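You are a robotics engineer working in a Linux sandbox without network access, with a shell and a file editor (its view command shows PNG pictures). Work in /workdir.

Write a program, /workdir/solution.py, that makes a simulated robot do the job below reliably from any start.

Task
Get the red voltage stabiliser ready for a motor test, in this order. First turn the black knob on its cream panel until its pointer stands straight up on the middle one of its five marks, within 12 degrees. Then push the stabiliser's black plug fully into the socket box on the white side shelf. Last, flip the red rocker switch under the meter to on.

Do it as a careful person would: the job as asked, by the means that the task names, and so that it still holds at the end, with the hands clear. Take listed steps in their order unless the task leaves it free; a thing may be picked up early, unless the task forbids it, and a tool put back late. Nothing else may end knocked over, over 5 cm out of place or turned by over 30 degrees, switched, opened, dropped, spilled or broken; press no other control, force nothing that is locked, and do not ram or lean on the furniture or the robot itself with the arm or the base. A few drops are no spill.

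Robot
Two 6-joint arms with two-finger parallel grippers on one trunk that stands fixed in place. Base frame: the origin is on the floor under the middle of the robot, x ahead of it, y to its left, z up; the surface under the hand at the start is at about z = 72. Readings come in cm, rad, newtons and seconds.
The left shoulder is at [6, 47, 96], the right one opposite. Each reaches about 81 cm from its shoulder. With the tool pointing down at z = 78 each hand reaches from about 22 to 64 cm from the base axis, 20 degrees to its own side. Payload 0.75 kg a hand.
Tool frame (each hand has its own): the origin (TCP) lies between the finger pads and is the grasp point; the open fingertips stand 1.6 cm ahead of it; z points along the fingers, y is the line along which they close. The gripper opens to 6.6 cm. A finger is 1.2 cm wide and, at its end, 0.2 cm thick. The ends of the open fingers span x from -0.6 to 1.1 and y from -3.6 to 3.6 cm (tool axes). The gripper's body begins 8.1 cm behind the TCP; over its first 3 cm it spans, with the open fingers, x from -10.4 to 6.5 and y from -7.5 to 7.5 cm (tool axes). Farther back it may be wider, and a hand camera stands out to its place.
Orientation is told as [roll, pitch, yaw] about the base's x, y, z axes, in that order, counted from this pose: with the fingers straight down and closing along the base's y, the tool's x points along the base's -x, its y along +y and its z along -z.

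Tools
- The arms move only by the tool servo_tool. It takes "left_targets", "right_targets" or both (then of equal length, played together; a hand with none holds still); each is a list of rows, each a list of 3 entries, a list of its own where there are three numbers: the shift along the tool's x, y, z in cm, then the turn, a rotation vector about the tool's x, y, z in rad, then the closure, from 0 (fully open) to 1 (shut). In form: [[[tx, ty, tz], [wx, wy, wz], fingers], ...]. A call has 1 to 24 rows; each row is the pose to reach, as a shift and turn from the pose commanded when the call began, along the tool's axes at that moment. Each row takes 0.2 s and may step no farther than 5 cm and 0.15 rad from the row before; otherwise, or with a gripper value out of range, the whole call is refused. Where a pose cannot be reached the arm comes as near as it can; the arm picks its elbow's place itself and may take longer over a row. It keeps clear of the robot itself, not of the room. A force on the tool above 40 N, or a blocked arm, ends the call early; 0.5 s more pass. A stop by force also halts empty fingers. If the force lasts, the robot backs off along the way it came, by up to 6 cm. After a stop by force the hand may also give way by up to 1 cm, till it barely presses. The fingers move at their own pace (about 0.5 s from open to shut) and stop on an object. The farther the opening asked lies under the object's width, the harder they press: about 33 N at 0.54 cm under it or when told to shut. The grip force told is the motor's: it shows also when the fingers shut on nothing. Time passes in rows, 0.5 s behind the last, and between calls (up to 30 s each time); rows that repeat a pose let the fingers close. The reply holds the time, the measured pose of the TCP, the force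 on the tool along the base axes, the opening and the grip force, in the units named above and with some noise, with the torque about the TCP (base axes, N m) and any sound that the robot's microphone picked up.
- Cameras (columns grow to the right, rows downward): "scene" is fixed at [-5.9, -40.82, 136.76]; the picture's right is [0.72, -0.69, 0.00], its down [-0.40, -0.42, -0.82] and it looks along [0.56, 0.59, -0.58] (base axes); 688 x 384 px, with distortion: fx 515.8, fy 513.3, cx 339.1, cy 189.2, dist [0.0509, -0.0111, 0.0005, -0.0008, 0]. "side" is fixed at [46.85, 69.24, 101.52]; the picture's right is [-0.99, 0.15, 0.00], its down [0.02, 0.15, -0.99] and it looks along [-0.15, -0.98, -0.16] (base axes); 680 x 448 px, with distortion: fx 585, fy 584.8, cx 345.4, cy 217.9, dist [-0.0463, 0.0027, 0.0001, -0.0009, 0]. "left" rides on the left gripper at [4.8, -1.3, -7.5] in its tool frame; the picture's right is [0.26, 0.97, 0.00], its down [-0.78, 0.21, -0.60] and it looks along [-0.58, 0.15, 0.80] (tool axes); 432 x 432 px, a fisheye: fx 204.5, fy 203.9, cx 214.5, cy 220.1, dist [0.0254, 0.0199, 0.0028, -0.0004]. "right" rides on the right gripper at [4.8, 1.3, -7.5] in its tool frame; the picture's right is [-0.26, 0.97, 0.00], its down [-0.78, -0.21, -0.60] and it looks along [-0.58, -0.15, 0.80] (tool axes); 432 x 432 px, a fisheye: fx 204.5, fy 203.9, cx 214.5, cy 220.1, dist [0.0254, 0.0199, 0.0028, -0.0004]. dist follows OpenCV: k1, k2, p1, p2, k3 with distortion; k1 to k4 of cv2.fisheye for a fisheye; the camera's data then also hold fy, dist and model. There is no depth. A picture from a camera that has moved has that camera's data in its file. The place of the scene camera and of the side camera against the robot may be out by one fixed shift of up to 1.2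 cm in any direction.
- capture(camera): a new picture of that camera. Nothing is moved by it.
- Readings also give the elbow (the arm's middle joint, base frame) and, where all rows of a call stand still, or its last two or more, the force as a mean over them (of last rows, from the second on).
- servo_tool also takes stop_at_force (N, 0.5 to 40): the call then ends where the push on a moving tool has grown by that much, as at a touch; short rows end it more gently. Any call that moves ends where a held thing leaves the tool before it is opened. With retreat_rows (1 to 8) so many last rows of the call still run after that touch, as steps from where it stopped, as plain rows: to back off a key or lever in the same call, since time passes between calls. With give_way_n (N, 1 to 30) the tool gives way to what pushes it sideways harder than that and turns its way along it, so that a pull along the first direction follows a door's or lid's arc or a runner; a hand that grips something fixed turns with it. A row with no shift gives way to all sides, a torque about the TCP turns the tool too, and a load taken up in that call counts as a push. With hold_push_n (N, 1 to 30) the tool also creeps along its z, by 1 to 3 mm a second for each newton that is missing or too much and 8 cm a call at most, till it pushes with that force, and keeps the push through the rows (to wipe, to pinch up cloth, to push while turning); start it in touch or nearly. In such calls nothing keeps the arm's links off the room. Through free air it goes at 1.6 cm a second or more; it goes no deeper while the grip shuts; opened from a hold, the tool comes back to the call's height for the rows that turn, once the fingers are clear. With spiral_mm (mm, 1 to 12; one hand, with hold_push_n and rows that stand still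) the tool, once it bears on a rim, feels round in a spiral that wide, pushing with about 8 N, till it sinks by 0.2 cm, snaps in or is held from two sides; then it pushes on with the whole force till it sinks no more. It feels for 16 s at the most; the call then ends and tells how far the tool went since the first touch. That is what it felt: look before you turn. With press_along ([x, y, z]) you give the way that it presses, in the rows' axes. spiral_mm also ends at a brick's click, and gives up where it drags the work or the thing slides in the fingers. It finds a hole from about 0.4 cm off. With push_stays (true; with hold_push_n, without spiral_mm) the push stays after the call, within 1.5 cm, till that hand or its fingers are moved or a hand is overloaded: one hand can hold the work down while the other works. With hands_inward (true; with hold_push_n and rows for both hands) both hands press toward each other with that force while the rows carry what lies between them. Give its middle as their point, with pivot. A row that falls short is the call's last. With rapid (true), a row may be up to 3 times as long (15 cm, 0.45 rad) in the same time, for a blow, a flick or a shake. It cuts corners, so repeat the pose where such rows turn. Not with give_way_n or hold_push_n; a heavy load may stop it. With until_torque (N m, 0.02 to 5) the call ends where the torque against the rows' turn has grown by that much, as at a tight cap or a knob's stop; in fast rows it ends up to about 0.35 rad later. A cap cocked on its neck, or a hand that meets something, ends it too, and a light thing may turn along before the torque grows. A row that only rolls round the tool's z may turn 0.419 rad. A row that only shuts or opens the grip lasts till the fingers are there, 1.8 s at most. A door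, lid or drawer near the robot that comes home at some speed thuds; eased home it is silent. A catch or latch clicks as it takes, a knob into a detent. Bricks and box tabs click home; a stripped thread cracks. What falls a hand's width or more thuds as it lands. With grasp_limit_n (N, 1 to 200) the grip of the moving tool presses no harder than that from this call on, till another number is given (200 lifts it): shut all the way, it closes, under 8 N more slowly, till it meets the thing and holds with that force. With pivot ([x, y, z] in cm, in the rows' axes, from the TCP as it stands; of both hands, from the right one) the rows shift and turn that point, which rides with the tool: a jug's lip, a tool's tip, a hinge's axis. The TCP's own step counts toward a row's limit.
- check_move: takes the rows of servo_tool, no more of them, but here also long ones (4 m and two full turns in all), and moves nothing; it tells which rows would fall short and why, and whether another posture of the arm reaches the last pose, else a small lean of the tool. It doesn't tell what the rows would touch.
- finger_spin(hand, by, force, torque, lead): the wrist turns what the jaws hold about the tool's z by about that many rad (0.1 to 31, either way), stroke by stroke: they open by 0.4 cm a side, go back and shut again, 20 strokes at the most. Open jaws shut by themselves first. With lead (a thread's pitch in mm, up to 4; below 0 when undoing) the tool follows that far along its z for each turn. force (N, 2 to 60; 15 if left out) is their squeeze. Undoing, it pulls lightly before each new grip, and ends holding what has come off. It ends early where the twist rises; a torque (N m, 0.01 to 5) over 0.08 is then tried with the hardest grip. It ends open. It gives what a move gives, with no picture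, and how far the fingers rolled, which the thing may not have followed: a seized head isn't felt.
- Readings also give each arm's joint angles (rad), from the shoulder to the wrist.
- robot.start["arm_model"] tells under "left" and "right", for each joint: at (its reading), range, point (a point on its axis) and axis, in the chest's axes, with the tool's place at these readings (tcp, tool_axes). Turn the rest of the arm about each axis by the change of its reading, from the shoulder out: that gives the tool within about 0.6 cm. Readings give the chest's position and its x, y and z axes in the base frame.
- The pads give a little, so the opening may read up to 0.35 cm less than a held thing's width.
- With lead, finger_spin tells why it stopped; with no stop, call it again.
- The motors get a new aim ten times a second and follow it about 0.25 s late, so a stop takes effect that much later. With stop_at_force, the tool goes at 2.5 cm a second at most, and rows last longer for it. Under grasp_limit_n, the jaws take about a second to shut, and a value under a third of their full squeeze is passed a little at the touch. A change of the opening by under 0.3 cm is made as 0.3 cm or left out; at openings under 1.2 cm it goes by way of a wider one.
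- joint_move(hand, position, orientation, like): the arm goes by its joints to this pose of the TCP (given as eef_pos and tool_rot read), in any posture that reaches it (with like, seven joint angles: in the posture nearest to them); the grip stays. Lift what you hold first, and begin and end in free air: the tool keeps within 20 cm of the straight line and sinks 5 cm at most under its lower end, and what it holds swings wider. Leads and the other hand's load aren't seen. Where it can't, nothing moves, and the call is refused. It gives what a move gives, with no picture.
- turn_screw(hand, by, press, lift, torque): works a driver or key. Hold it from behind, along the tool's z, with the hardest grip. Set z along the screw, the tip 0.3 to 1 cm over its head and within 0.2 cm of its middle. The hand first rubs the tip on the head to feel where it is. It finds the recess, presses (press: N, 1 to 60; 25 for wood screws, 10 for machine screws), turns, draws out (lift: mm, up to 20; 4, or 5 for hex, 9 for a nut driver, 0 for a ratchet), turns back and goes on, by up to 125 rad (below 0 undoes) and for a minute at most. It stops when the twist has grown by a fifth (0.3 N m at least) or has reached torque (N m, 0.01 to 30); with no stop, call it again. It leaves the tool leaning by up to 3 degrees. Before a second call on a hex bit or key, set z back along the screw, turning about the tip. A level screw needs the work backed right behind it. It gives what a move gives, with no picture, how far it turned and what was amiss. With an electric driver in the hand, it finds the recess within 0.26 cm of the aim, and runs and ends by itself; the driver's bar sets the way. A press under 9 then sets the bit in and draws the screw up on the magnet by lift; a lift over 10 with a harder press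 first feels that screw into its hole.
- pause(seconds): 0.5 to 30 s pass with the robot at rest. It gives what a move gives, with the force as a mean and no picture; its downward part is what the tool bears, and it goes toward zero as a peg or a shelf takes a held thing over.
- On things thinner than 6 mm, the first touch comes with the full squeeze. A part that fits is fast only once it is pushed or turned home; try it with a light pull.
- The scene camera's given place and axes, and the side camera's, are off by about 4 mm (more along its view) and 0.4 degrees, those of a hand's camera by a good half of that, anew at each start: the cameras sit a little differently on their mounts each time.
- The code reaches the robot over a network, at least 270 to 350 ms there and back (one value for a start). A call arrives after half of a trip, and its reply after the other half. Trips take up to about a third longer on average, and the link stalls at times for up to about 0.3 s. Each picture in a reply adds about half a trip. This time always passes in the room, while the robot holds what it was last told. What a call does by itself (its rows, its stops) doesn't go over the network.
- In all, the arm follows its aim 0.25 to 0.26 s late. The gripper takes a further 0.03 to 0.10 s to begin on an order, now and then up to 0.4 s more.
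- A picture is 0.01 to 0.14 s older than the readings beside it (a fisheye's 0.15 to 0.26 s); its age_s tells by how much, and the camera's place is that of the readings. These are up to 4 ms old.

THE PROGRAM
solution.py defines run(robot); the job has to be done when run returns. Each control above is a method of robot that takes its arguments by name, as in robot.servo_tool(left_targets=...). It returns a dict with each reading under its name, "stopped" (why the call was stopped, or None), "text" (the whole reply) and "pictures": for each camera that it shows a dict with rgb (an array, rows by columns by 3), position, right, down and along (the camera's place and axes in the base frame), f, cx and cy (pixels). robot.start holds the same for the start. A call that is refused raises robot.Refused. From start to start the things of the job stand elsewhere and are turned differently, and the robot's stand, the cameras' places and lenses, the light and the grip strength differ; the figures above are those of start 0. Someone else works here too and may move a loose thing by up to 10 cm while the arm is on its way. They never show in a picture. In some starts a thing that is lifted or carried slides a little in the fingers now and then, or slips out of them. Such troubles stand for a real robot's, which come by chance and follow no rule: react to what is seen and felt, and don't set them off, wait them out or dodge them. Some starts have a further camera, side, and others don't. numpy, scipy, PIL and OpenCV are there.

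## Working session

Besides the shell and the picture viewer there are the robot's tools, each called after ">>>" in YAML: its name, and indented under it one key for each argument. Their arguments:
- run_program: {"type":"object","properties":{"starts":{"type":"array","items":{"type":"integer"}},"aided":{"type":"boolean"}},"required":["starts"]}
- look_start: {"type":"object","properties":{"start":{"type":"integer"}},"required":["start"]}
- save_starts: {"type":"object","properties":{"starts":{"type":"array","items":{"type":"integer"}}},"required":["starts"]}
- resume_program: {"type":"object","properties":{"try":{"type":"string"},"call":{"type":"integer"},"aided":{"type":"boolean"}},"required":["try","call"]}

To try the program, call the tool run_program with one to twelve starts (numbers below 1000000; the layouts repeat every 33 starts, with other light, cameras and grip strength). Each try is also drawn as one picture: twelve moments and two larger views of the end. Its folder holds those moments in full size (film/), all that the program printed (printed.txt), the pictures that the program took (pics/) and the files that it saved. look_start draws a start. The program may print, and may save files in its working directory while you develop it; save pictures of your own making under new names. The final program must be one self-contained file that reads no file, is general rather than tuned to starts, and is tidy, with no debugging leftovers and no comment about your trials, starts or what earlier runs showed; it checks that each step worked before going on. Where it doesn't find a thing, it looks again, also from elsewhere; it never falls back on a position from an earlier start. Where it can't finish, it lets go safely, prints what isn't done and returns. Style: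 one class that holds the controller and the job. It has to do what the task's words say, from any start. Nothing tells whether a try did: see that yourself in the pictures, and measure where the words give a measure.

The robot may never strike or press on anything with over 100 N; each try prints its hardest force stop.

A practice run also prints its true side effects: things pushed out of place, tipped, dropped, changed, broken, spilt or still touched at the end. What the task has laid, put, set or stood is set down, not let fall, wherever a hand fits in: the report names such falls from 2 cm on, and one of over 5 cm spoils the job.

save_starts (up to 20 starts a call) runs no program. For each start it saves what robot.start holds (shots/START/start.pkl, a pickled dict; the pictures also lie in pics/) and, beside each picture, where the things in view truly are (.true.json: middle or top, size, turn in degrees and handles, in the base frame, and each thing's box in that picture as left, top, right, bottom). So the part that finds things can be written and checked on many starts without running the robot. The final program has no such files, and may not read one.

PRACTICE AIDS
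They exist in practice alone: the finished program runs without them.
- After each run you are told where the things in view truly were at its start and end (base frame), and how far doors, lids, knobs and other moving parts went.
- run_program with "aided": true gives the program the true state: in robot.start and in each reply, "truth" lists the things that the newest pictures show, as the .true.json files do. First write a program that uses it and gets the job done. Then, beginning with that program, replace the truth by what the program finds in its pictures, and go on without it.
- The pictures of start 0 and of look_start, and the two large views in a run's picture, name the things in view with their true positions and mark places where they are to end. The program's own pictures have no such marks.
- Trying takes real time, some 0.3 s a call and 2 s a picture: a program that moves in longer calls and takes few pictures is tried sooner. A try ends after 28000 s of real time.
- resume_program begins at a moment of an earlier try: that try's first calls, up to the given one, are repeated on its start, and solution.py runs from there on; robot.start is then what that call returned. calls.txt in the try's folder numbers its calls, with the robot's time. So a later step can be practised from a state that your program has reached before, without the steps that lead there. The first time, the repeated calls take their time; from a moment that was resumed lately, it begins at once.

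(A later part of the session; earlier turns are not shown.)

```bash
cd /workdir; ls; ls src dev; wc -l src/*.py; cat dev/build.sh; cat dev/hook.py dev/w.py
```

```text
dev
pics
runs
shots
solution.py
src
start0
dev:
a10.py
a11.py
a12.py
a13.py
a14.py
a15.py
a16.py
a17.py
a18.py
a2.py
a3.py
a4.py
a5.py
a6.py
a7.py
a8.py
a9.py
b1.py
b2.py
b3.py
base.py
build.sh
c1.py
c10.py
c11.py
c12.py
c13.py
c2.py
c3.py
c4.py
c5.py
c6.py
c7.py
c8.py
c9.py
calib.py
cam.py
core0.py
e1.py
e10.py
e11.py
e2.py
e3.py
e4.py
e5.py
e6.py
e7.py
e8.py
e9.py
g1.py
hook.py
k1.npz
k1.py
k2.pkl
k2.py
k3.pkl
k3.py
kin.py
lib.py
m.png
m2.png
mont.py
n1.py
pan.pkl
plot.py
resume.sh
summ.py
t1.py
t2.py
t3.py
tr.py
w.py

src:
00_head.py
10_vision.py
20_shapes.py
30_arm.py
40_control.py
50_look.py
60_knob.py
65_find.py
70_plug.py
80_switch.py
90_run.py
   68 src/00_head.py
  214 src/10_vision.py
  254 src/20_shapes.py
  140 src/30_arm.py
  238 src/40_control.py
  168 src/50_look.py
   38 src/60_knob.py
   61 src/65_find.py
  196 src/70_plug.py
   41 src/80_switch.py
   44 src/90_run.py
 1462 total
#!/bin/bash
cd /workdir; if [ -n "$1" ]; then cat src/*.py dev/hook.py dev/$1.py > solution.py; else cat src/*.py > solution.py; fi; python -c "import solution"; rm -rf __pycache__


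# ---- development hooks (never part of the final program)
import pickle, time
np.set_printoptions(precision=2, suppress=True, linewidth=170)
class Tap:
    def __init__(self, robot):
        self._r = robot; self.start = robot.start; self.Refused = robot.Refused; self.log = []; self.truth = {}
        self._note('start', {}, robot.start)
    def _note(self, name, kw, rep):
        for t in rep.get('truth') or []: self.truth[t['name']] = t
        self.log.append(dict(call=name, kw=kw, rep=dict(rep)))
    def __getattr__(self, name):
        def call(**kw):
            rep = getattr(self._r, name)(**kw); self._note(name, kw, rep)
            if rep.get('stopped'): print('   [call %d %s stopped: %s]' % (len([l for l in self.log if 'call' in l]) - 1, name, rep['stopped']))
            return rep
        return call
def true_frames(T):
    v=T['voltage stabiliser']; a=v['yaw']*DEG; n=np.array([-np.sin(a),np.cos(a),0])
    panel=facing(np.r_[v['centre'][:2],72]+14.55*n,n,np.cross(UP,n))
    socket=pose(np.r_[T['socket']['centre'][:2],73.4],UP*T['socket']['yaw']*DEG)
    p=T['stabiliser plug']; plug=pose(np.r_[p['centre'][:2],p['centre'][2]+.85],UP*p['yaw']*DEG)@pose((0,1.0,0))
    return panel,socket,plug
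def watch(job, tap):
    fit0 = job.fit
    def fit(view, shape, guess, spread, radius):
        T, q = fit0(view, shape, guess, spread, radius)
        k = max(i for i, l in enumerate(tap.log) if l.get('call') in ('capture', 'start'))
        d = twist(guess, T)
        tap.log.append(dict(fit=shape.__name__, pic=k, hand=getattr(getattr(view, 'arm', None), 'hand', None), place=view.place.copy(), guess=guess, spread=spread, radius=radius, T=T, q=q, free=np.packbits(view.free > 0)))
        print('   fit#%d %s q=%.2f moved %s %s' % (len(tap.log) - 1, shape.__name__[:-6], q, d[:3], (d[3:] / DEG).round(1)))
        return T, q
    job.fit = fit
    def traced(name):
        f = getattr(job, name)
        def g(*a, **k):
            print('>', name, *[x.hand if hasattr(x, 'hand') else round(x, 2) for x in a if hasattr(x, 'hand') or isinstance(x, float)], 'call', len([l for l in tap.log if 'call' in l]) - 1)
            return f(*a, **k)
        setattr(job, name, g)
    for name in TRACE:
        if hasattr(job, name): traced(name)
TRACE = 'set_knob plug_in switch_on survey find_plug confirm_plug take_plug restand_plug stand_plug push_plug press_rocker'.split()
def finish(job, tap):
    tap.log.append(dict(end=1, offset=[a.offset for a in job.arms], mount=[a.mount for a in job.arms], panel=job.panel, socket=job.socket))
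    print('offsets', *[(a.offset / DEG).round(1) for a in job.arms])
    pickle.dump(tap.log, open('log.pkl', 'wb'))
def checkpoint(job, tap, name, **extra):
    import copy
    state={k:v for k,v in job.__dict__.items() if k!='robot' and not callable(v)}; state['now']={k:v for k,v in job.now.items() if k not in('pictures','truth')}
    call=len([l for l in tap.log if 'call' in l])-1
    tap.log.append(dict(checkpoint=name,at=call,state=pickle.dumps((state,extra,tap.truth,[k for k in tap.start['pictures']]))))
    print('checkpoint',name,'call',call)
def restore(robot,blob):
    import base64,zlib
    state,extra,truth,cams=pickle.loads(zlib.decompress(base64.b64decode(blob))); tap=Tap(robot); tap.truth=truth; tap.start=dict(robot.start,pictures={k:None for k in cams})
    j=Job.__new__(Job); j.__dict__.update(state); j.robot=tap; watch(j,tap); return j,tap,extra
def rel(j,tap):
    P,S,G=true_frames(tap.truth); S=S if (S[:3,0]@j.socket[:3,0])>0 else S@pose(turn=UP*np.pi)
    d=inv(S)@G; return 'true plug in socket %s yaw %.1f tilt %d'%(d[:3,3],bearing(d[:3,0])/DEG,tap.truth['stabiliser plug']['tilt'])
def run(robot):
    tap=Tap(robot); j=Job(tap); watch(j,tap)
    try: j.do(); print('left',[t for _,t in j.steps_left()])
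    finally: finish(j,tap)
```

```bash
cd /workdir; cat src/00_head.py src/10_vision.py
```

```text
"""Set the stabiliser's knob, plug the stabiliser in and switch it on.

Lengths are in cm and angles in rad. A pose is a 4 x 4 matrix; world poses are in the base frame.
"""
import itertools
import re
from types import SimpleNamespace

import cv2
import numpy as np
from scipy.optimize import least_squares, nnls
from scipy.spatial.transform import Rotation

UP = np.array([0.0, 0.0, 1.0])
HANDS = ("left", "right")
TOOL_DOWN = np.diag([-1.0, 1.0, -1.0])
DEG = np.pi / 180
WIDE, SHUT = 6.6, 0.0


def unit(v):
    v = np.asarray(v, float)
    return v / np.maximum(np.linalg.norm(v, axis=-1, keepdims=True), 1e-12)


def pose(shift=(0, 0, 0), turn=(0, 0, 0)):
    """A pose from a shift and a rotation vector or matrix."""
    turn = np.asarray(turn, float)
    T = np.eye(4)
    T[:3, :3] = turn if turn.ndim == 2 else cv2.Rodrigues(turn)[0]
    T[:3, 3] = shift
    return T


def inv(T):
    return pose(-T[:3, :3].T @ T[:3, 3], T[:3, :3].T)


def rotvec(T):
    return Rotation.from_matrix(T[:3, :3]).as_rotvec()


def apply(T, points):
    return np.asarray(points, float) @ T[:3, :3].T + T[:3, 3]


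def facing(place, z, x):
    """The pose at `place` with this z axis and its x axis as near to `x` as can be."""
    z = unit(z)
    x = unit(np.asarray(x, float) - z * np.dot(x, z))
    return pose(place, np.column_stack([x, np.cross(z, x), z]))


def blend(A, B, t):
    step = inv(A) @ B
    return A @ pose(t * step[:3, 3], t * rotvec(step))


def gap(A, B):
    """Distance and angle between two poses."""
    return np.linalg.norm(A[:3, 3] - B[:3, 3]), np.linalg.norm(rotvec(inv(A) @ B))


def box_distance(points, T, low, high):
    local = apply(inv(T), points)
    out = np.maximum(np.asarray(low) - local, local - np.asarray(high))
    return np.linalg.norm(np.maximum(out, 0), axis=-1) + np.minimum(out.max(-1), 0)


# ---------------------------------------------------------------------------- pictures

def project(view, points):
    """Pixels of points that are given in the camera's axes."""
    pic = view.pic
    d = pic.get("dist", np.zeros(5))
    x, y, z = np.moveaxis(points, -1, 0)
    if pic.get("model") == "fisheye":
        r = np.maximum(np.hypot(x, y), 1e-9)
        t = np.arctan2(r, z)
        s = t * t
        k = t * (1 + s * (d[0] + s * (d[1] + s * (d[2] + s * d[3])))) / r
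        u, v = x * k, y * k
    else:
        x, y = x / np.maximum(z, 1e-3), y / np.maximum(z, 1e-3)
        s = np.minimum(x * x + y * y, 1.5)
        k = 1 + s * (d[0] + s * (d[1] + s * d[4]))
        u = x * k + 2 * d[2] * x * y + d[3] * (s + 2 * x * x)
        v = y * k + d[2] * (s + 2 * y * y) + 2 * d[3] * x * y
    pixels = np.stack([pic["f"] * u + pic["cx"], pic.get("fy", pic["f"]) * v + pic["cy"]], -1)
    return np.clip(pixels, -3000, 3000)


def sight(view, pixels):
    """World directions of pixels."""
    pic = view.pic
    flat = (np.reshape(pixels, (-1, 2)) - (pic["cx"], pic["cy"])) / (pic["f"], pic.get("fy", pic["f"]))
    r = np.maximum(np.linalg.norm(flat, axis=1, keepdims=True), 1e-9)
    t = np.linspace(0, 1.5 if pic.get("model") == "fisheye" else 0.85, 200)
    radius = project(view, np.column_stack([np.sin(t), 0 * t, np.cos(t)]))[:, 0] - pic["cx"]
    t = np.interp(r, radius / pic["f"], t)
    return np.hstack([flat / r * np.sin(t), np.cos(t)]) @ view.place[:3, :3].T


def on_level(view, pixels, height):
    """World points at this height that the pixels show (far away for rays that miss it)."""
    rays, eye = sight(view, pixels), view.place[:3, 3]
    return eye + rays * ((height - eye[2]) / np.minimum(rays[:, 2:], -1e-3))


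def sample(image, pixels):
    flat = np.asarray(pixels, np.float32).reshape(-1, pixels.shape[-2], 2)
    values = cv2.remap(image, flat, None, cv2.INTER_LINEAR, borderMode=cv2.BORDER_CONSTANT)
    return values.reshape(pixels.shape[:-1] + image.shape[2:])


def make_view(pic, place):
    """A picture with its camera's pose, prepared for finding edges."""
    rgb = np.asarray(pic["rgb"], np.float32)
    view = SimpleNamespace(pic=pic, place=place, rgb=rgb, maps=None)
    view.light = cv2.GaussianBlur(np.sqrt(rgb @ np.float32([0.2, 0.6, 0.2]) + 4), (0, 0), 0.7)
    soft = cv2.GaussianBlur(rgb, (0, 0), 1.3)
    view.tint = np.sqrt(soft[..., 0] + 4) - np.sqrt(soft[..., 2] + 4)
    view.free = np.zeros(rgb.shape[:2], np.float32)
    view.free[3:-3, 3:-3] = 1
    if pic.get("model") == "fisheye":
        rows, columns = np.indices(view.free.shape)
        view.free *= np.hypot(columns - pic["cx"], rows - pic["cy"]) < 1.1 * pic["f"]
    return view


def hide(view, corners):
    """Leave out what lies behind the polygon with these world corners."""
    t = np.linspace(0, 1, 9)[:, None]
    border = np.vstack([a + t * (b - a) for a, b in zip(corners, np.roll(corners, -1, 0))])
    cv2.fillPoly(view.free, [np.int32(np.round(project(view, apply(inv(view.place), border))))], 0)


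# An outline is an array of rows (point, tangent, kind). Seen in the picture, a STEP is brighter
# on the left of its tangent, an EDGE is a step either way and a LINE is thin and dark.
STEP, EDGE, LINE = 0, 1, 2


def path(corners, kind, spacing=0.5, closed=False):
    corners = np.asarray(corners, float)
    rows = []
    for a, b in zip(corners, np.roll(corners, -1, 0) if closed else corners[1:]):
        n = max(1, round(np.linalg.norm(b - a) / spacing))
        rows += [np.r_[a + (b - a) * (i + 0.5) / n, unit(b - a), kind] for i in range(n)]
    return np.array(rows)


def ring(x, y, z, radius, kind, count, bright_inside=False):
    t = np.arange(count) * 2 * np.pi / count
    c, s, one, way = np.cos(t), np.sin(t), np.ones(count), 1 if bright_inside else -1
    return np.column_stack([x + radius * c, y + radius * s, z * one,
                            -way * s, way * c, 0 * one, kind * one])


def frame(x, y, z, width, height, kind, spacing=0.5, bright_inside=False):
    turns = [(-1, -1), (1, -1), (1, 1), (-1, 1)][::1 if bright_inside else -1]
    return path([(x + a * width / 2, y + b * height / 2, z) for a, b in turns], kind, spacing, True)


def drawn(view, shape, T):
    """The outline of `shape` at the world pose T, with its pixels and their normals."""
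    seen = inv(view.place) @ T
    outline = shape(inv(seen)[:3, 3])
    points = apply(seen, outline[:, :3])
    pixels = project(view, points)
    along = unit(project(view, points + 0.01 * outline[:, 3:6] @ seen[:3, :3].T) - pixels)
    return outline, pixels, np.column_stack([along[:, 1], -along[:, 0]])


def edge_maps(view, pad):
    """How well each pixel answers to each kind of edge in each of 16 directions."""
    if view.maps is None:
        slopes = [[cv2.Sobel(image, cv2.CV_32F, dx, 1 - dx, scale=1 / 8) for dx in (1, 0)]
                  for image in (cv2.GaussianBlur(view.light, (0, 0), 0.7), 2 * view.tint)]
        total = sum(gx * gx + gy * gy for gx, gy in slopes) + 0.012
        maps = np.zeros((2, 16) + view.free.shape, np.float32)
        for k in range(16):
            c, s = np.cos(k * np.pi / 8), np.sin(k * np.pi / 8)
            light, tint = [np.float32(gx * c + gy * s) for gx, gy in slopes]
            either = ((light * light + tint * tint) / total) ** 2
            for kind, answer in ((STEP, either * (light > 0)), (EDGE, either)):
                answer = cv2.blur(cv2.dilate(answer, np.ones((3, 3))), (3, 3))
                maps[kind, k] = np.where(view.free > 0, answer, 0.15)
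        view.maps = np.pad(maps, ((0, 0), (0, 0), (pad, pad), (pad, pad)), constant_values=0.15)
    return view.maps


def search(view, shape, guesses, radius, keep=4, stride=2):
    """Slide each guess over the picture by up to `radius` pixels.

    Gives the best few as (score, guess, the pixel to which the guess's origin has slid).
    """
    pad = 128
    maps = edge_maps(view, pad)
    windows = np.lib.stride_tricks.sliding_window_view(maps, (2 * radius + 1,) * 2, (2, 3))
    found = []
    for T in guesses:
        outline, pixels, normals = drawn(view, shape, T)
        corner = np.clip(np.int32(np.round(pixels)) + pad - radius, 0,
                         np.array(windows.shape[3:1:-1]) - 1)
        way = np.int32(np.round(np.arctan2(normals[:, 1], normals[:, 0]) * 8 / np.pi)) % 16
        kind = np.minimum(np.int32(outline[:, 6]), EDGE)
        score = windows[kind, way, corner[:, 1], corner[:, 0], ::stride, ::stride].mean(0)
        row, column = np.unravel_index(score.argmax(), score.shape)
        origin = project(view, apply(inv(view.place), T[:3, 3]))
        found.append((score.max(), T, origin + np.array([column, row]) * stride - radius))
    return sorted(found, key=lambda item: -item[0])[:keep]


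def swung(view, T, pixel):
    """The pose T, turned about the camera until its origin shows at this pixel."""
    eye = view.place[:3, 3]
    old, new = unit(T[:3, 3] - eye), sight(view, pixel)[0]
    axis = np.cross(old, new)
    return pose(eye, unit(axis) * np.arctan2(np.linalg.norm(axis), old @ new)) @ pose(-eye) @ T


def nearest_edges(view, kinds, pixels, normals, reach):
    """For each outline point, the way along its normal to a fitting edge, and its strength."""
    steps = np.arange(-2 * reach - 4, 2 * reach + 5) / 2
    grid = pixels[:, None] + steps[:, None] * normals[:, None]
    side = 0.7 * normals[:, None, ::-1] * (1, -1)
    light, tint = [sum(sample(image, grid + k * side) for k in (-1, 0, 1)) / 3
                   for image in (view.light, view.tint)]
    rise, change = [image[:, 4:-2] - image[:, 2:-4] for image in (light, tint)]
    dip = 0.8 * (np.minimum(light[:, 6:], light[:, :-6]) - light[:, 3:-3])
    answer = np.choose(np.int32(kinds)[:, None], [rise, np.hypot(rise, 2 * change), dip])
    answer = np.maximum(answer, 0) * (sample(view.free, grid[:, 3:-3]) > 0.99)
    before, middle, after = answer[:, :-2], answer[:, 1:-1], answer[:, 2:]
    strength = middle ** 2 / (middle ** 2 + 0.012) * ((middle >= before) & (middle > after))
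    steps = steps[4:-4]
    best = (strength * middle ** 0.25 * np.exp(-0.7 * (steps / reach) ** 2)).argmax(1)
    a, b, c, strength = [v[np.arange(len(best)), best] for v in (before, middle, after, strength)]
    return steps[best] + np.clip(0.25 * (c - a) / np.maximum(2 * b - a - c, 1e-6), -0.3, 0.3), strength


def refine(view, shape, T, spread, prior=None, reaches=(5, 4, 3, 2, 2, 1.5)):
    """Fit the pose T to the picture's edges.

    `spread` tells how far it may stray from `prior`, in shifts and turns along the prior's axes.
    Gives the pose, the share of the visible outline that lies on edges and the share in view.
    """
    prior = T if prior is None else prior
    stiffness = np.diag(1 / np.square(spread))
    back = inv(view.place)
    for reach in reaches:
        outline, pixels, normals = drawn(view, shape, T)
        way, strength = nearest_edges(view, outline[:, 6], pixels, normals, reach)
        goal = pixels + way[:, None] * normals
        slopes = np.column_stack([
            ((project(view, apply(back @ T @ pose(d[:3], d[3:]), outline[:, :3])) - pixels)
             * normals).sum(1) for d in 1e-4 * np.eye(6)]) / 1e-4
        for _ in range(3):
            miss = ((goal - project(view, apply(back @ T, outline[:, :3]))) * normals).sum(1)
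            weight = 2 * strength / (1 + (miss / (0.35 * reach)) ** 2) ** 2
            off = inv(prior) @ T
            step = np.linalg.solve((slopes.T * weight) @ slopes + stiffness,
                                   (slopes.T * weight) @ miss - stiffness @ np.r_[off[:3, 3], rotvec(off)])
            T = T @ pose(step[:3], step[3:])
    free = sample(view.free, pixels) > 0.99
    return T, (strength * np.exp(-(miss / 1.0) ** 2))[free].sum() / max(free.sum(), 1), free.mean()


def locate(view, shape, guess, spread, radius, tries=60):
    """Find a shape near a guessed pose: gives the pose, its fit and the share of it in view."""
    random = np.random.default_rng(0)
    best = refine(view, shape, guess, spread)
    centre = guess
    for scale in (1, 0.5, 0.25):
        draws = scale * np.asarray(spread) * random.uniform(-1.3, 1.3, (tries, 6))
        origin = project(view, apply(inv(view.place), centre[:3, 3]))
        guesses = [swung(view, centre @ pose(d[:3], d[3:]), origin) for d in draws]
        for _, T, pixel in search(view, shape, guesses, max(4, int(radius * scale ** 2)), 4):
            fit = refine(view, shape, swung(view, T, pixel), spread, guess)
            best = max(best, fit, key=lambda f: f[1] * min(f[2] + 0.4, 1))
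        centre = best[0]
    return best
```

```bash
cd /workdir; cat src/20_shapes.py src/30_arm.py
```

```text
# ---------------------------------------------------------------------------- the things
# A shape gives its outline as seen from `eye`, both in the thing's own axes.
# Panel: origin on the bench under its middle, x to the viewer's right, y up, z out of it.
# Socket: origin between its holes, x along them, z up.
# Plug: origin in the middle of its body, x along its two pins, the cord toward -y, z up.

CASE = (-10.75, 0, -29.5), (10.75, 17.2, 0)
KNOB = np.array([4.25, 7.6, 0.0])
ROCKER = np.array([-7.37, 3.69, 0.0])
LAMP = np.array([-3.76, 3.99, 0.09])
PLUG_HALF = np.array([1.68, 1.22, 1.13])
PIN_X, PIN_END, SEATED = 1.06, 2.8, 1.3
FINGERTIP = np.array([-0.13, 0.0, 1.6])
BENCH, SHELF, SOCKET_TOP, LOOSE_HEIGHT = 72.0, 69.0, 73.4, 4.3
CARRY_HEIGHT = SOCKET_TOP + PIN_END + 1.5

# Boxes in the socket's axes: the pipe beside it; its plate, its box, the shelf and the bench.
BENCH_EDGE = -10.0
PIPE = (7.1, -0.8, -9), (9.1, 1.4, 150)
FURNITURE = [((-4.2, -4.2, -5), (4.2, 4.2, 0)), ((-4.8, -4.8, -5), (4.8, 4.8, -1)),
             ((-7.3, -30, -7), (7, 30, SHELF - SOCKET_TOP)),
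             ((-150, -150, -7), (BENCH_EDGE, 30, BENCH - SOCKET_TOP))]


def rod(eye, axis, centres, radii, stations, kind=EDGE):
    """The outline of the hull of round rods that run along one axis."""
    across = [(axis + 1) % 3, (axis + 2) % 3]
    way = np.asarray(centres, float) - eye[across]
    far, mean = np.linalg.norm(way, axis=1), way.mean(0)
    bearing = np.arctan2(mean[0] * way[:, 1] - mean[1] * way[:, 0], way @ mean)
    if np.ptp(bearing) > 2.4 or far.min() < 1.2 * np.max(radii):
        return np.zeros((0, 7))
    rows = np.zeros((2, len(stations), 7))
    for side, row in zip((-1, 1), rows):
        k = (side * bearing + np.max(radii) / far).argmax()
        t = np.arctan2(way[k, 1], way[k, 0]) + side * (np.pi / 2 + np.arcsin(np.mean(radii) / far[k]))
        row[:, axis], row[:, 6] = stations, kind
        row[:, across] = centres[k] + np.outer(radii, (np.cos(t), np.sin(t)))
        row[:, 3:6] = unit(row[-1, :3] - row[0, :3])
    return rows.reshape(-1, 7)


def raised(eye, outline, height):
    """The outline of a boss: as it is on the viewer's side, at this height on the other."""
    rows = outline.copy()
    outward = np.column_stack([-rows[:, 4], rows[:, 3]])
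    rows[((eye[:2] - rows[:, :2]) * outward).sum(1) < 0, 2] = height
    return rows


def panel_shape(eye):
    return np.vstack([
        raised(eye, frame(-5.26, 11.11, 0, 6.86, 5.69, STEP, 0.8), 0.41),
        frame(-5.26, 11.11, 0.39, 6.28, 5.11, STEP, 0.75, bright_inside=True),
        raised(eye, frame(*ROCKER, 1.42, 2.06, STEP, 0.65), 0.55),
        ring(*LAMP, 0.54, EDGE, 8),
        raised(eye, ring(*KNOB, 1.85, STEP, 24), 1.35),
        path([(-10.49, 2, 0), (-10.49, 16.93, 0), (10.43, 16.93, 0), (10.43, 1.5, 0)], EDGE, 1.3),
        path([(-8, 0.73, 0), (10, 0.73, 0)], STEP, 1.3)])


SOCKET_PLATE = frame(0, 0, 0, 8.39, 8.39, EDGE, 0.8)
SOCKET_FACE = np.vstack([ring(0, 0, 0, 2.47, LINE, 32)] + [ring(x, 0, 0, 0.2, STEP, 8) for x in (-PIN_X, PIN_X)])


def socket_shape(eye):
    return np.vstack([raised(eye, SOCKET_PLATE, -0.16), SOCKET_FACE])


def plug_shape(eye):
    body = []
    for axis, (count, radius) in enumerate(((9, 0.25), (6, 0.41), (6, 0.5))):
        b, c = np.roll(PLUG_HALF, -axis)[1:] - radius
        body.append(rod(eye, axis, [(b, c), (b, -c), (-b, c), (-b, -c)], radius,
                        np.linspace(-1, 1, count) * (PLUG_HALF[axis] - 0.45)))
    parts = np.vstack(
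        [rod(eye, 1, [(0, 0)], np.linspace(0.6, 0.41, 6), np.linspace(-1.4, -3.1, 6))]
        + [rod(eye, 2, [(x, 0)], 0.175, np.linspace(-1.4, -2.65, 5)) for x in (-PIN_X, PIN_X)]
        + [(x + d, 0.15 * np.sign(eye[1]), -PIN_END, 1, 0, 0, EDGE) for x in (-PIN_X, PIN_X) for d in (-0.04, 0.04)]
        + [(0.41 * np.sin(t), -3.22, 0.41 * np.cos(t), np.cos(t), 0, -np.sin(t), EDGE) for t in (-0.7, -0.25, 0.25, 0.7)])
    toward = parts[:, None, :3] + np.linspace(0, 5, 21)[:, None] * unit(eye - parts[:, :3])[:, None]
    return np.vstack(body + [parts[(np.abs(toward) - PLUG_HALF).max(2).min(1) > 0.05]])


def finger_shape(eye):
    """The open fingers, in the tool's axes."""
    lines = [[(0.86, 3.3, 1.6), (-0.13, 3.3, 1.6), (-2.53, 3.95, -5.22)],
             [(-1.71, 4.0, -5.58), (0.22, 3.49, -0.15), (1.05, 3.88, -4.3)],
             [(0.86, 3.3, 1.6), (1.85, 3.92, -3.79)], [(0.84, 3.55, 1.6), (1.91, 5.63, -3.6)],
             [(-1.71, 4.0, -5.58), (1.37, 4.04, -5.59)]]
    return np.vstack([path(np.multiply(line, (1, side, 1)), EDGE) for line in lines for side in (-1, 1)])


def finger_edges(opening):
    """Points along the fingers' edges, in the tool's axes."""
    lines = [((0.86, 0, 1.6), (1.85, 0.6, -3.8)), ((-0.13, 0, 1.6), (-2.5, 0.65, -5.2)),
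             ((0.86, 0.25, 1.6), (1.9, 2.3, -3.6)), ((-0.13, 0.25, 1.6), (-1.9, 2.3, -3.6))]
    points = np.vstack([np.linspace(a, b, 12) for a, b in lines]) + (0, opening / 2, 0)
    return np.vstack([points, points * (1, -1, 1)])


def hide_fingers(view, tool, opening):
    corners = np.array([(1.1, 0.3, 1.75), (1, -0.12, 1.75), (-0.3, -0.12, 1.75), (-2.8, 0.5, -5.2),
                        (-2.2, 0.5, -8), (2.9, 0.5, -8), (3.1, 2.4, -5.4), (2.1, 2.4, -3.6)])
    for side in (-1, 1):
        hide(view, apply(tool, (corners + (0, opening / 2, 0)) * (1, side, 1)))
    view.free[385:] = 0


def upright_panel(x, y, heading):
    out = np.array([np.cos(heading), np.sin(heading), 0])
    return facing((x, y, BENCH), out, np.cross(UP, out))


def find_case(views):
    """The panel's pose, roughly, from the red of the stabiliser's case in the pictures."""
    low, high = np.array(CASE)
    grid = (np.array(list(itertools.product(range(5), repeat=2))) + 0.5) / 5
    points, normals, areas = [], [], []
    for axis, end in ((0, 0), (0, 1), (1, 1), (2, 0), (2, 1)):
        points.append(low + np.insert(grid, axis, end, 1) * (high - low))
        normals.append(np.tile(np.eye(3)[axis] * (2 * end - 1), (len(grid), 1)))
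        areas.append(np.full(len(grid), np.delete(high - low, axis).prod()))
    points, normals, areas = np.vstack(points), np.vstack(normals), np.concatenate(areas)
    is_front = normals[:, 2] > 0
    reds = []
    for view in views:
        r, g, b = np.moveaxis(cv2.GaussianBlur(view.rgb, (0, 0), 1.5), -1, 0)
        red = (r - 2 * g + b) / (r + g + b + 30)
        red = np.clip((red - np.median(red[view.free > 0]) - 0.03) / 0.04, 0, 1) * (r > b)
        reds.append(cv2.GaussianBlur(np.float32(red - 0.25) * view.free, (0, 0), 2))

    def score(places):
        frames = np.array([upright_panel(x, y, heading) for x, y, heading in places])
        world = points @ frames[:, :3, :3].transpose(0, 2, 1) + frames[:, None, :3, 3]
        outward = normals @ frames[:, :3, :3].transpose(0, 2, 1)
        total = 0
        for view, red in zip(views, reds):
            eye = view.place[:3, 3]
            nearness = np.linalg.norm(eye - (50, 0, BENCH)) / np.linalg.norm(eye - world, axis=-1)
            shown = np.maximum((unit(eye - world) * outward).sum(-1), 0) * areas * nearness ** 2
            seen = sample(red, project(view, apply(inv(view.place), world)))
            total = total + (shown * np.where(is_front, -np.maximum(seen, 0), seen)).sum(1)
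        return total

    random = np.random.default_rng(0)
    places = np.array([(x, y, np.arctan2(-y, -x) + turn * DEG) for x in range(20, 80, 4)
                       for y in range(-60, 61, 4) for turn in (-20, 0, 20)])
    for scale in (1, 0.6, 0.35, 0.2):
        best = places[score(places).argmax()]
        places = np.vstack([best, best + scale * random.normal(size=(200, 3)) * (3, 3, 0.1)])
    return upright_panel(*best)


def scan(view, shape, stances, region, spread, keep=8):
    """Search a picture for a thing that rests in one of these stances (poses over the origin).

    `region` tells which world points come into question. Gives (fit, pose) pairs, best first.
    """
    height, (rows, columns) = stances[0][2, 3], view.free.shape
    tiles = np.array([(u, v) for v in range(24, rows, 48) for u in range(24, columns, 48)], float)
    found = []
    for pixel, point in zip(tiles, on_level(view, tiles, height)):
        u, v = np.int32(pixel)
        if region(point) and view.free[v - 24:v + 24, u - 24:u + 24].mean() > 0.25:
            found += search(view, shape, [pose(point - UP * height) @ T for T in stances], 24, 2)
    fits = []
    for _, T, pixel in sorted(found, key=lambda item: -item[0])[:2 * keep]:
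        T = pose(on_level(view, pixel, height)[0], T[:3, :3])
        T, fit, shown = refine(view, shape, T, spread, reaches=(3, 2, 2, 1.5, 1.5))
        fits.append((fit * min(shown + 0.2, 1), T))
    return sorted(fits, key=lambda item: -item[0])[:keep]


def agreed(findings, chance):
    """Rank the poses found in several pictures by how far their fits, together, beat chance."""
    ranked = []
    for fit, T in sorted(itertools.chain(*findings), key=lambda item: -item[0]):
        support = [max([other - chance for other, U in found if gap(T, U)[0] < 3.5] + [0]) for found in findings]
        ranked.append((sum(support) + 0.5 * fit, T))
    poses = []
    for _, T in sorted(ranked, key=lambda item: -item[0]):
        if all(gap(T, U)[0] > 3.5 for U in poses):
            poses.append(T)
    return poses


def pointer_angle(view, panel):
    """How far clockwise from straight up the knob points, or None where that doesn't show.

    The pointer is a white stroke on one half of a dark bar whose long edges may glint.
    """
    def ridge(across, width):
        return (1 - (across / width) ** 2 / 2) * np.exp(-(across / width) ** 2 / 4)

    face = np.array([(x, y, 2.15) for x, y in itertools.product(np.arange(-20, 21) * 0.08, repeat=2)
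                     if np.hypot(x, y) < 1.6])
    pixels = project(view, apply(inv(view.place) @ panel, KNOB + face))
    if sample(view.free, pixels).mean() < 0.9:
        return None
    seen = sample(view.light, pixels)
    seen = seen - np.median(seen)
    fits = []
    for angle, aside in itertools.product(np.arange(-110, 111, 2) * DEG, np.linspace(-0.12, 0.12, 5)):
        across, along, _ = apply(pose((aside, 0, 0), UP * angle), face).T
        parts = [ridge(across, 0.11) * np.clip((along - 0.4) / 0.3, 0, 1),
                 ridge(across - 0.29, 0.09), ridge(across + 0.29, 0.09)]
        weights, rest = nnls(np.column_stack(parts), seen)
        fits.append((seen @ seen - rest ** 2, angle, weights[0]))
    score, angle, white = max(fits)
    rival = max(other for other, turn, _ in fits if abs(turn - angle) > 25 * DEG)
    return angle if white > 1 and score > 1.3 * rival else None


def lamp_lit(view, panel):
    """Whether the pilot lamp outshines the panel round it, or None where it doesn't show."""
    seen = inv(view.place) @ panel
    lamp, beside = [project(view, apply(seen, ring(*LAMP, radius, EDGE, 16)[:, :3])) for radius in (0.25, 1.3)]
    if sample(view.free, lamp).min() < 1:
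        return None
    return np.median(sample(view.rgb, lamp)[:, 0]) > 0.95 * np.median(sample(view.rgb, beside)[:, 0])


def knob_grip(panel, pitch, roll):
    """The tool's pose on the knob: pitched down, then rolled anticlockwise about the knob's axis."""
    lean = facing((0, 0, 1.3), (0, -np.sin(pitch), -np.cos(pitch)), (0, -1, 0))
    return panel @ pose(KNOB, UP * roll) @ lean @ pose((-0.33, 0, -1))


def plug_grip(side, tilt):
    """The tool's pose in the plug's axes: across its body, leaning toward one side of its y."""
    return facing((0, 0, 0.4), (0, side * np.sin(tilt), -np.cos(tilt)), -UP) @ pose((-0.33, 0, -0.7))


def sleeve_grip(side, tilt, roll):
    """Like plug_grip, but on the cord's sleeve, for a plug whose body has no room beside it."""
    lean = facing((0, -2.2 if side > 0 else -2.9, 0), (0, side * np.sin(tilt), -np.cos(tilt)), (0, -side, 0))
    return pose(turn=(0, roll, 0)) @ lean @ pose((-0.36, 0, -1))


def hide_plug(view, plug):
    corners = np.array(list(itertools.product((-1, 1), repeat=3)))
    boxes = [((0, 0, 0), PLUG_HALF + 0.1), ((0, -3, 0), (0.6, 2, 0.6))]
    for middle, half in boxes + [((x, 0, -2), (0.27, 0.27, 1.05)) for x in (-PIN_X, PIN_X)]:
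        pixels = project(view, apply(inv(view.place) @ plug, middle + corners * half))
        cv2.fillConvexPoly(view.free, cv2.convexHull(np.int32(np.round(pixels))), 0)


def rocker_touch(panel, pitch, turn, height):
    """The tool's pose with its shut fingertips this far out from the rocker's upper half."""
    lean = facing((0, 0, 0), (0, -np.sin(pitch), -np.cos(pitch)), (0, -1, 0))
    return panel @ pose(ROCKER + (0, 0.85, height), (0, turn, 0)) @ lean @ pose(-FINGERTIP)


# ---------------------------------------------------------------------------- the arms
# Joints, from the shoulder out: waist, shoulder, elbow, forearm roll, wrist pitch, wrist roll.

# How far the command has to lead each joint while its angle falls (first row) or rises.
# Lifting at the shoulder takes a lead that grows with the reach; it is given for 57 cm.
LAG = np.array([[-3, -33, -7, -5, -8, -3], [3, 10, 10, 3, 3, 5]]) / 1000


def camera_place(pic):
    left, _, right = np.linalg.svd(np.column_stack([pic["right"], pic["down"], pic["along"]]))
    return pose(pic["position"], left @ right)


def tool_reading(readings, hand):
    turn = Rotation.from_euler("xyz", readings[hand + "_tool_rot"]).as_matrix()
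    return pose(readings[hand + "_eef_pos"], turn @ TOOL_DOWN)


def describe_arm(start, hand):
    """The arm's build, and its state as the controller keeps it."""
    model = start["arm_model"][hand]
    points, axes = np.array(model["point"]), np.array(model["axis"])
    upper, fore, tool = points[3] - points[1], points[5] - points[3], model["tcp"] - points[5]
    sign = np.sign([axes[0, 2], 1, 1, axes[4] @ fore, 1, axes[6] @ tool])
    heading = sign[0] * model["at"][0]
    aim = tool_reading(start, hand)
    return SimpleNamespace(
        hand=hand, sign=sign, shoulder=points[1] + start["chest position"],
        links=np.linalg.norm([upper, fore, tool], axis=1),
        crook=np.arctan2(upper[:2] @ (np.cos(heading), np.sin(heading)), upper[2]) - model["at"][1],
        limits=np.sort(np.delete(model["range"], 2, 0) * sign[:, None], 1),
        told_mount=inv(aim) @ camera_place(start["pictures"][hand]), mount=None,
        offset=np.zeros(6), calibrated=False, lag=LAG.copy(), aim=aim, closure=0.0, holding=0.0)


def chain(arm, q):
    """Tool poses, elbows and wrists for rows of joint angles."""
    q = np.atleast_2d(q)

    def link(length, slope):
        return length * np.column_stack([np.sin(slope) * np.cos(q[:, 0]),
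                                         np.sin(slope) * np.sin(q[:, 0]), np.cos(slope)])

    elbows = arm.shoulder + link(arm.links[0], q[:, 1] + arm.crook)
    wrists = elbows + link(arm.links[1], q[:, 1] + q[:, 2])
    turns = (Rotation.from_euler("ZY", np.column_stack([q[:, 0], q[:, 1] + q[:, 2]]))
             * Rotation.from_euler("ZYZ", q[:, 3:])).as_matrix()
    tools = np.tile(np.eye(4), (len(q), 1, 1))
    tools[:, :3, :3], tools[:, :3, 3] = turns, wrists + arm.links[2] * turns[:, :, 2]
    return tools, elbows, wrists


def forward(arm, q):
    return chain(arm, q)[0][0]


def twist(A, B):
    """The shift and turn from pose A to pose B, in A's axes."""
    step = inv(A) @ B
    return np.r_[step[:3, 3], rotvec(step)]


def polished(arm, q, T):
    """The joint angles q, corrected a little so that they give the tool pose T."""
    tools = chain(arm, np.vstack([q, q + 1e-5 * np.eye(6)]))[0]
    weight = np.repeat([1.0, 20.0], 3)
    slopes = np.array([twist(tools[0], tool) * weight for tool in tools[1:]]) / 1e-5
    return q + np.linalg.solve(slopes @ slopes.T + 4 * np.eye(6), slopes @ (twist(tools[0], T) * weight))


def slack(arm, q):
    """How far the joints are from their stops and the elbow from being too straight.

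    A stretched arm reads its own friction as a force that is large enough to stop it.
    """
    read = q - arm.offset
    return min((read - arm.limits[:, 0]).min(), (arm.limits[:, 1] - read).min(),
               (read[2] - arm.crook - 0.6) / 2)


def postures(arm, T, margin=0.04):
    """The joint angles, with the wrist bent either way, that give the tool pose T."""
    upper, fore, tool = arm.links
    wrist = T[:3, 3] - tool * T[:3, 2] - arm.shoulder
    span = np.linalg.norm(wrist)
    if not 10 < span < upper + fore - 0.05:
        return []
    heading = np.arctan2(wrist[1], wrist[0])
    lift = np.arccos(wrist[2] / span) - np.arccos((upper ** 2 + span ** 2 - fore ** 2) / (2 * upper * span))
    bend = np.pi - np.arccos((upper ** 2 + fore ** 2 - span ** 2) / (2 * upper * fore))
    M = (pose(turn=UP * heading) @ pose(turn=(0, lift + bend, 0)))[:3, :3].T @ T[:3, :3]
    both = [np.array([heading, lift - arm.crook, bend + arm.crook,
                      np.arctan2(way * M[1, 2], way * M[0, 2]), way * np.arccos(np.clip(M[2, 2], -1, 1)),
                      np.arctan2(way * M[2, 1], -way * M[2, 0])]) for way in (1, -1)]
    return [q for q in both if slack(arm, q) >= margin]


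def follow(arm, q, poses, margin=0.0):
    """The joint angles through these poses from q on, or None if the arm can't follow them."""
    path = []
    for T in poses:
        options = [p for p in postures(arm, T, margin) if np.abs(p - q).max() < 0.7]
        if not options:
            return None
        q = options[0]
        path.append(q)


def line(A, B, step=0.7, turn=0.05):
    """Poses along the straight way from A (left out) to B."""
    count = int(max(np.divide(gap(A, B), (step, turn)))) + 1
    return [blend(A, B, (k + 1) / count) for k in range(count)]


def joint_line(arm, a, b, step=3.0, turn=0.11):
    tools = chain(arm, np.linspace(a, b, 7))[0]
    far, angle = 6 * np.max([gap(A, B) for A, B in zip(tools, tools[1:])], 0)
    count = int(max(far / step, angle / turn, np.abs(b - a).max() / 0.2)) + 1
    return np.linspace(a, b, count + 1)[1:]


def balls(arm, q, opening):
    """Spheres (centres for each row of q, radii) that fill the arm; 13 for fingers and load first."""
    finger = [(0.25, 0.1, 1.1, 0.5), (0, 0.3, -0.8, 1), (-1, 0.6, -3.3, 1.2), (1, 0.6, -3.3, 1.2),
              (-1.8, 1, -5.8, 1.4), (1.8, 1, -5.8, 1.4)]
    hand = np.array(
        [(x, side * (opening / 2 + y), z, r) for side in (-1, 1) for x, y, z, r in finger]
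        + [(1.2, 0, 2, 2) if arm.holding else (0, 0, -9, 1)]
        + [(x, y, -9.6, 1.6) for x in (-1.8, 1.8) for y in (-6.2, -3, 0, 3, 6.2)]
        + [(x, y, z, 1.5) for y in (-1.1, 1.1) for x, z in ((-9, -10.3), (-7, -9.6), (-8.6, -12.5))]
        + [(5, arm.told_mount[1, 3], -8.3, 1.7), (0, 0, -13, 3.5), (0, 0, -17, 3.3), (-5, 0, -13, 2)])
    tools, elbows, wrists = chain(arm, q)
    t = np.linspace(0, 1, 7)[:, None]
    centres = np.concatenate([hand[:, :3] @ tools[:, :3, :3].transpose(0, 2, 1) + tools[:, None, :3, 3],
                              elbows[:, None] + t * (wrists - elbows)[:, None],
                              arm.shoulder + t[3:] * (elbows - arm.shoulder)[:, None]], 1)
    return centres, np.r_[hand[:, 3], np.full(11, 3.5)]
```

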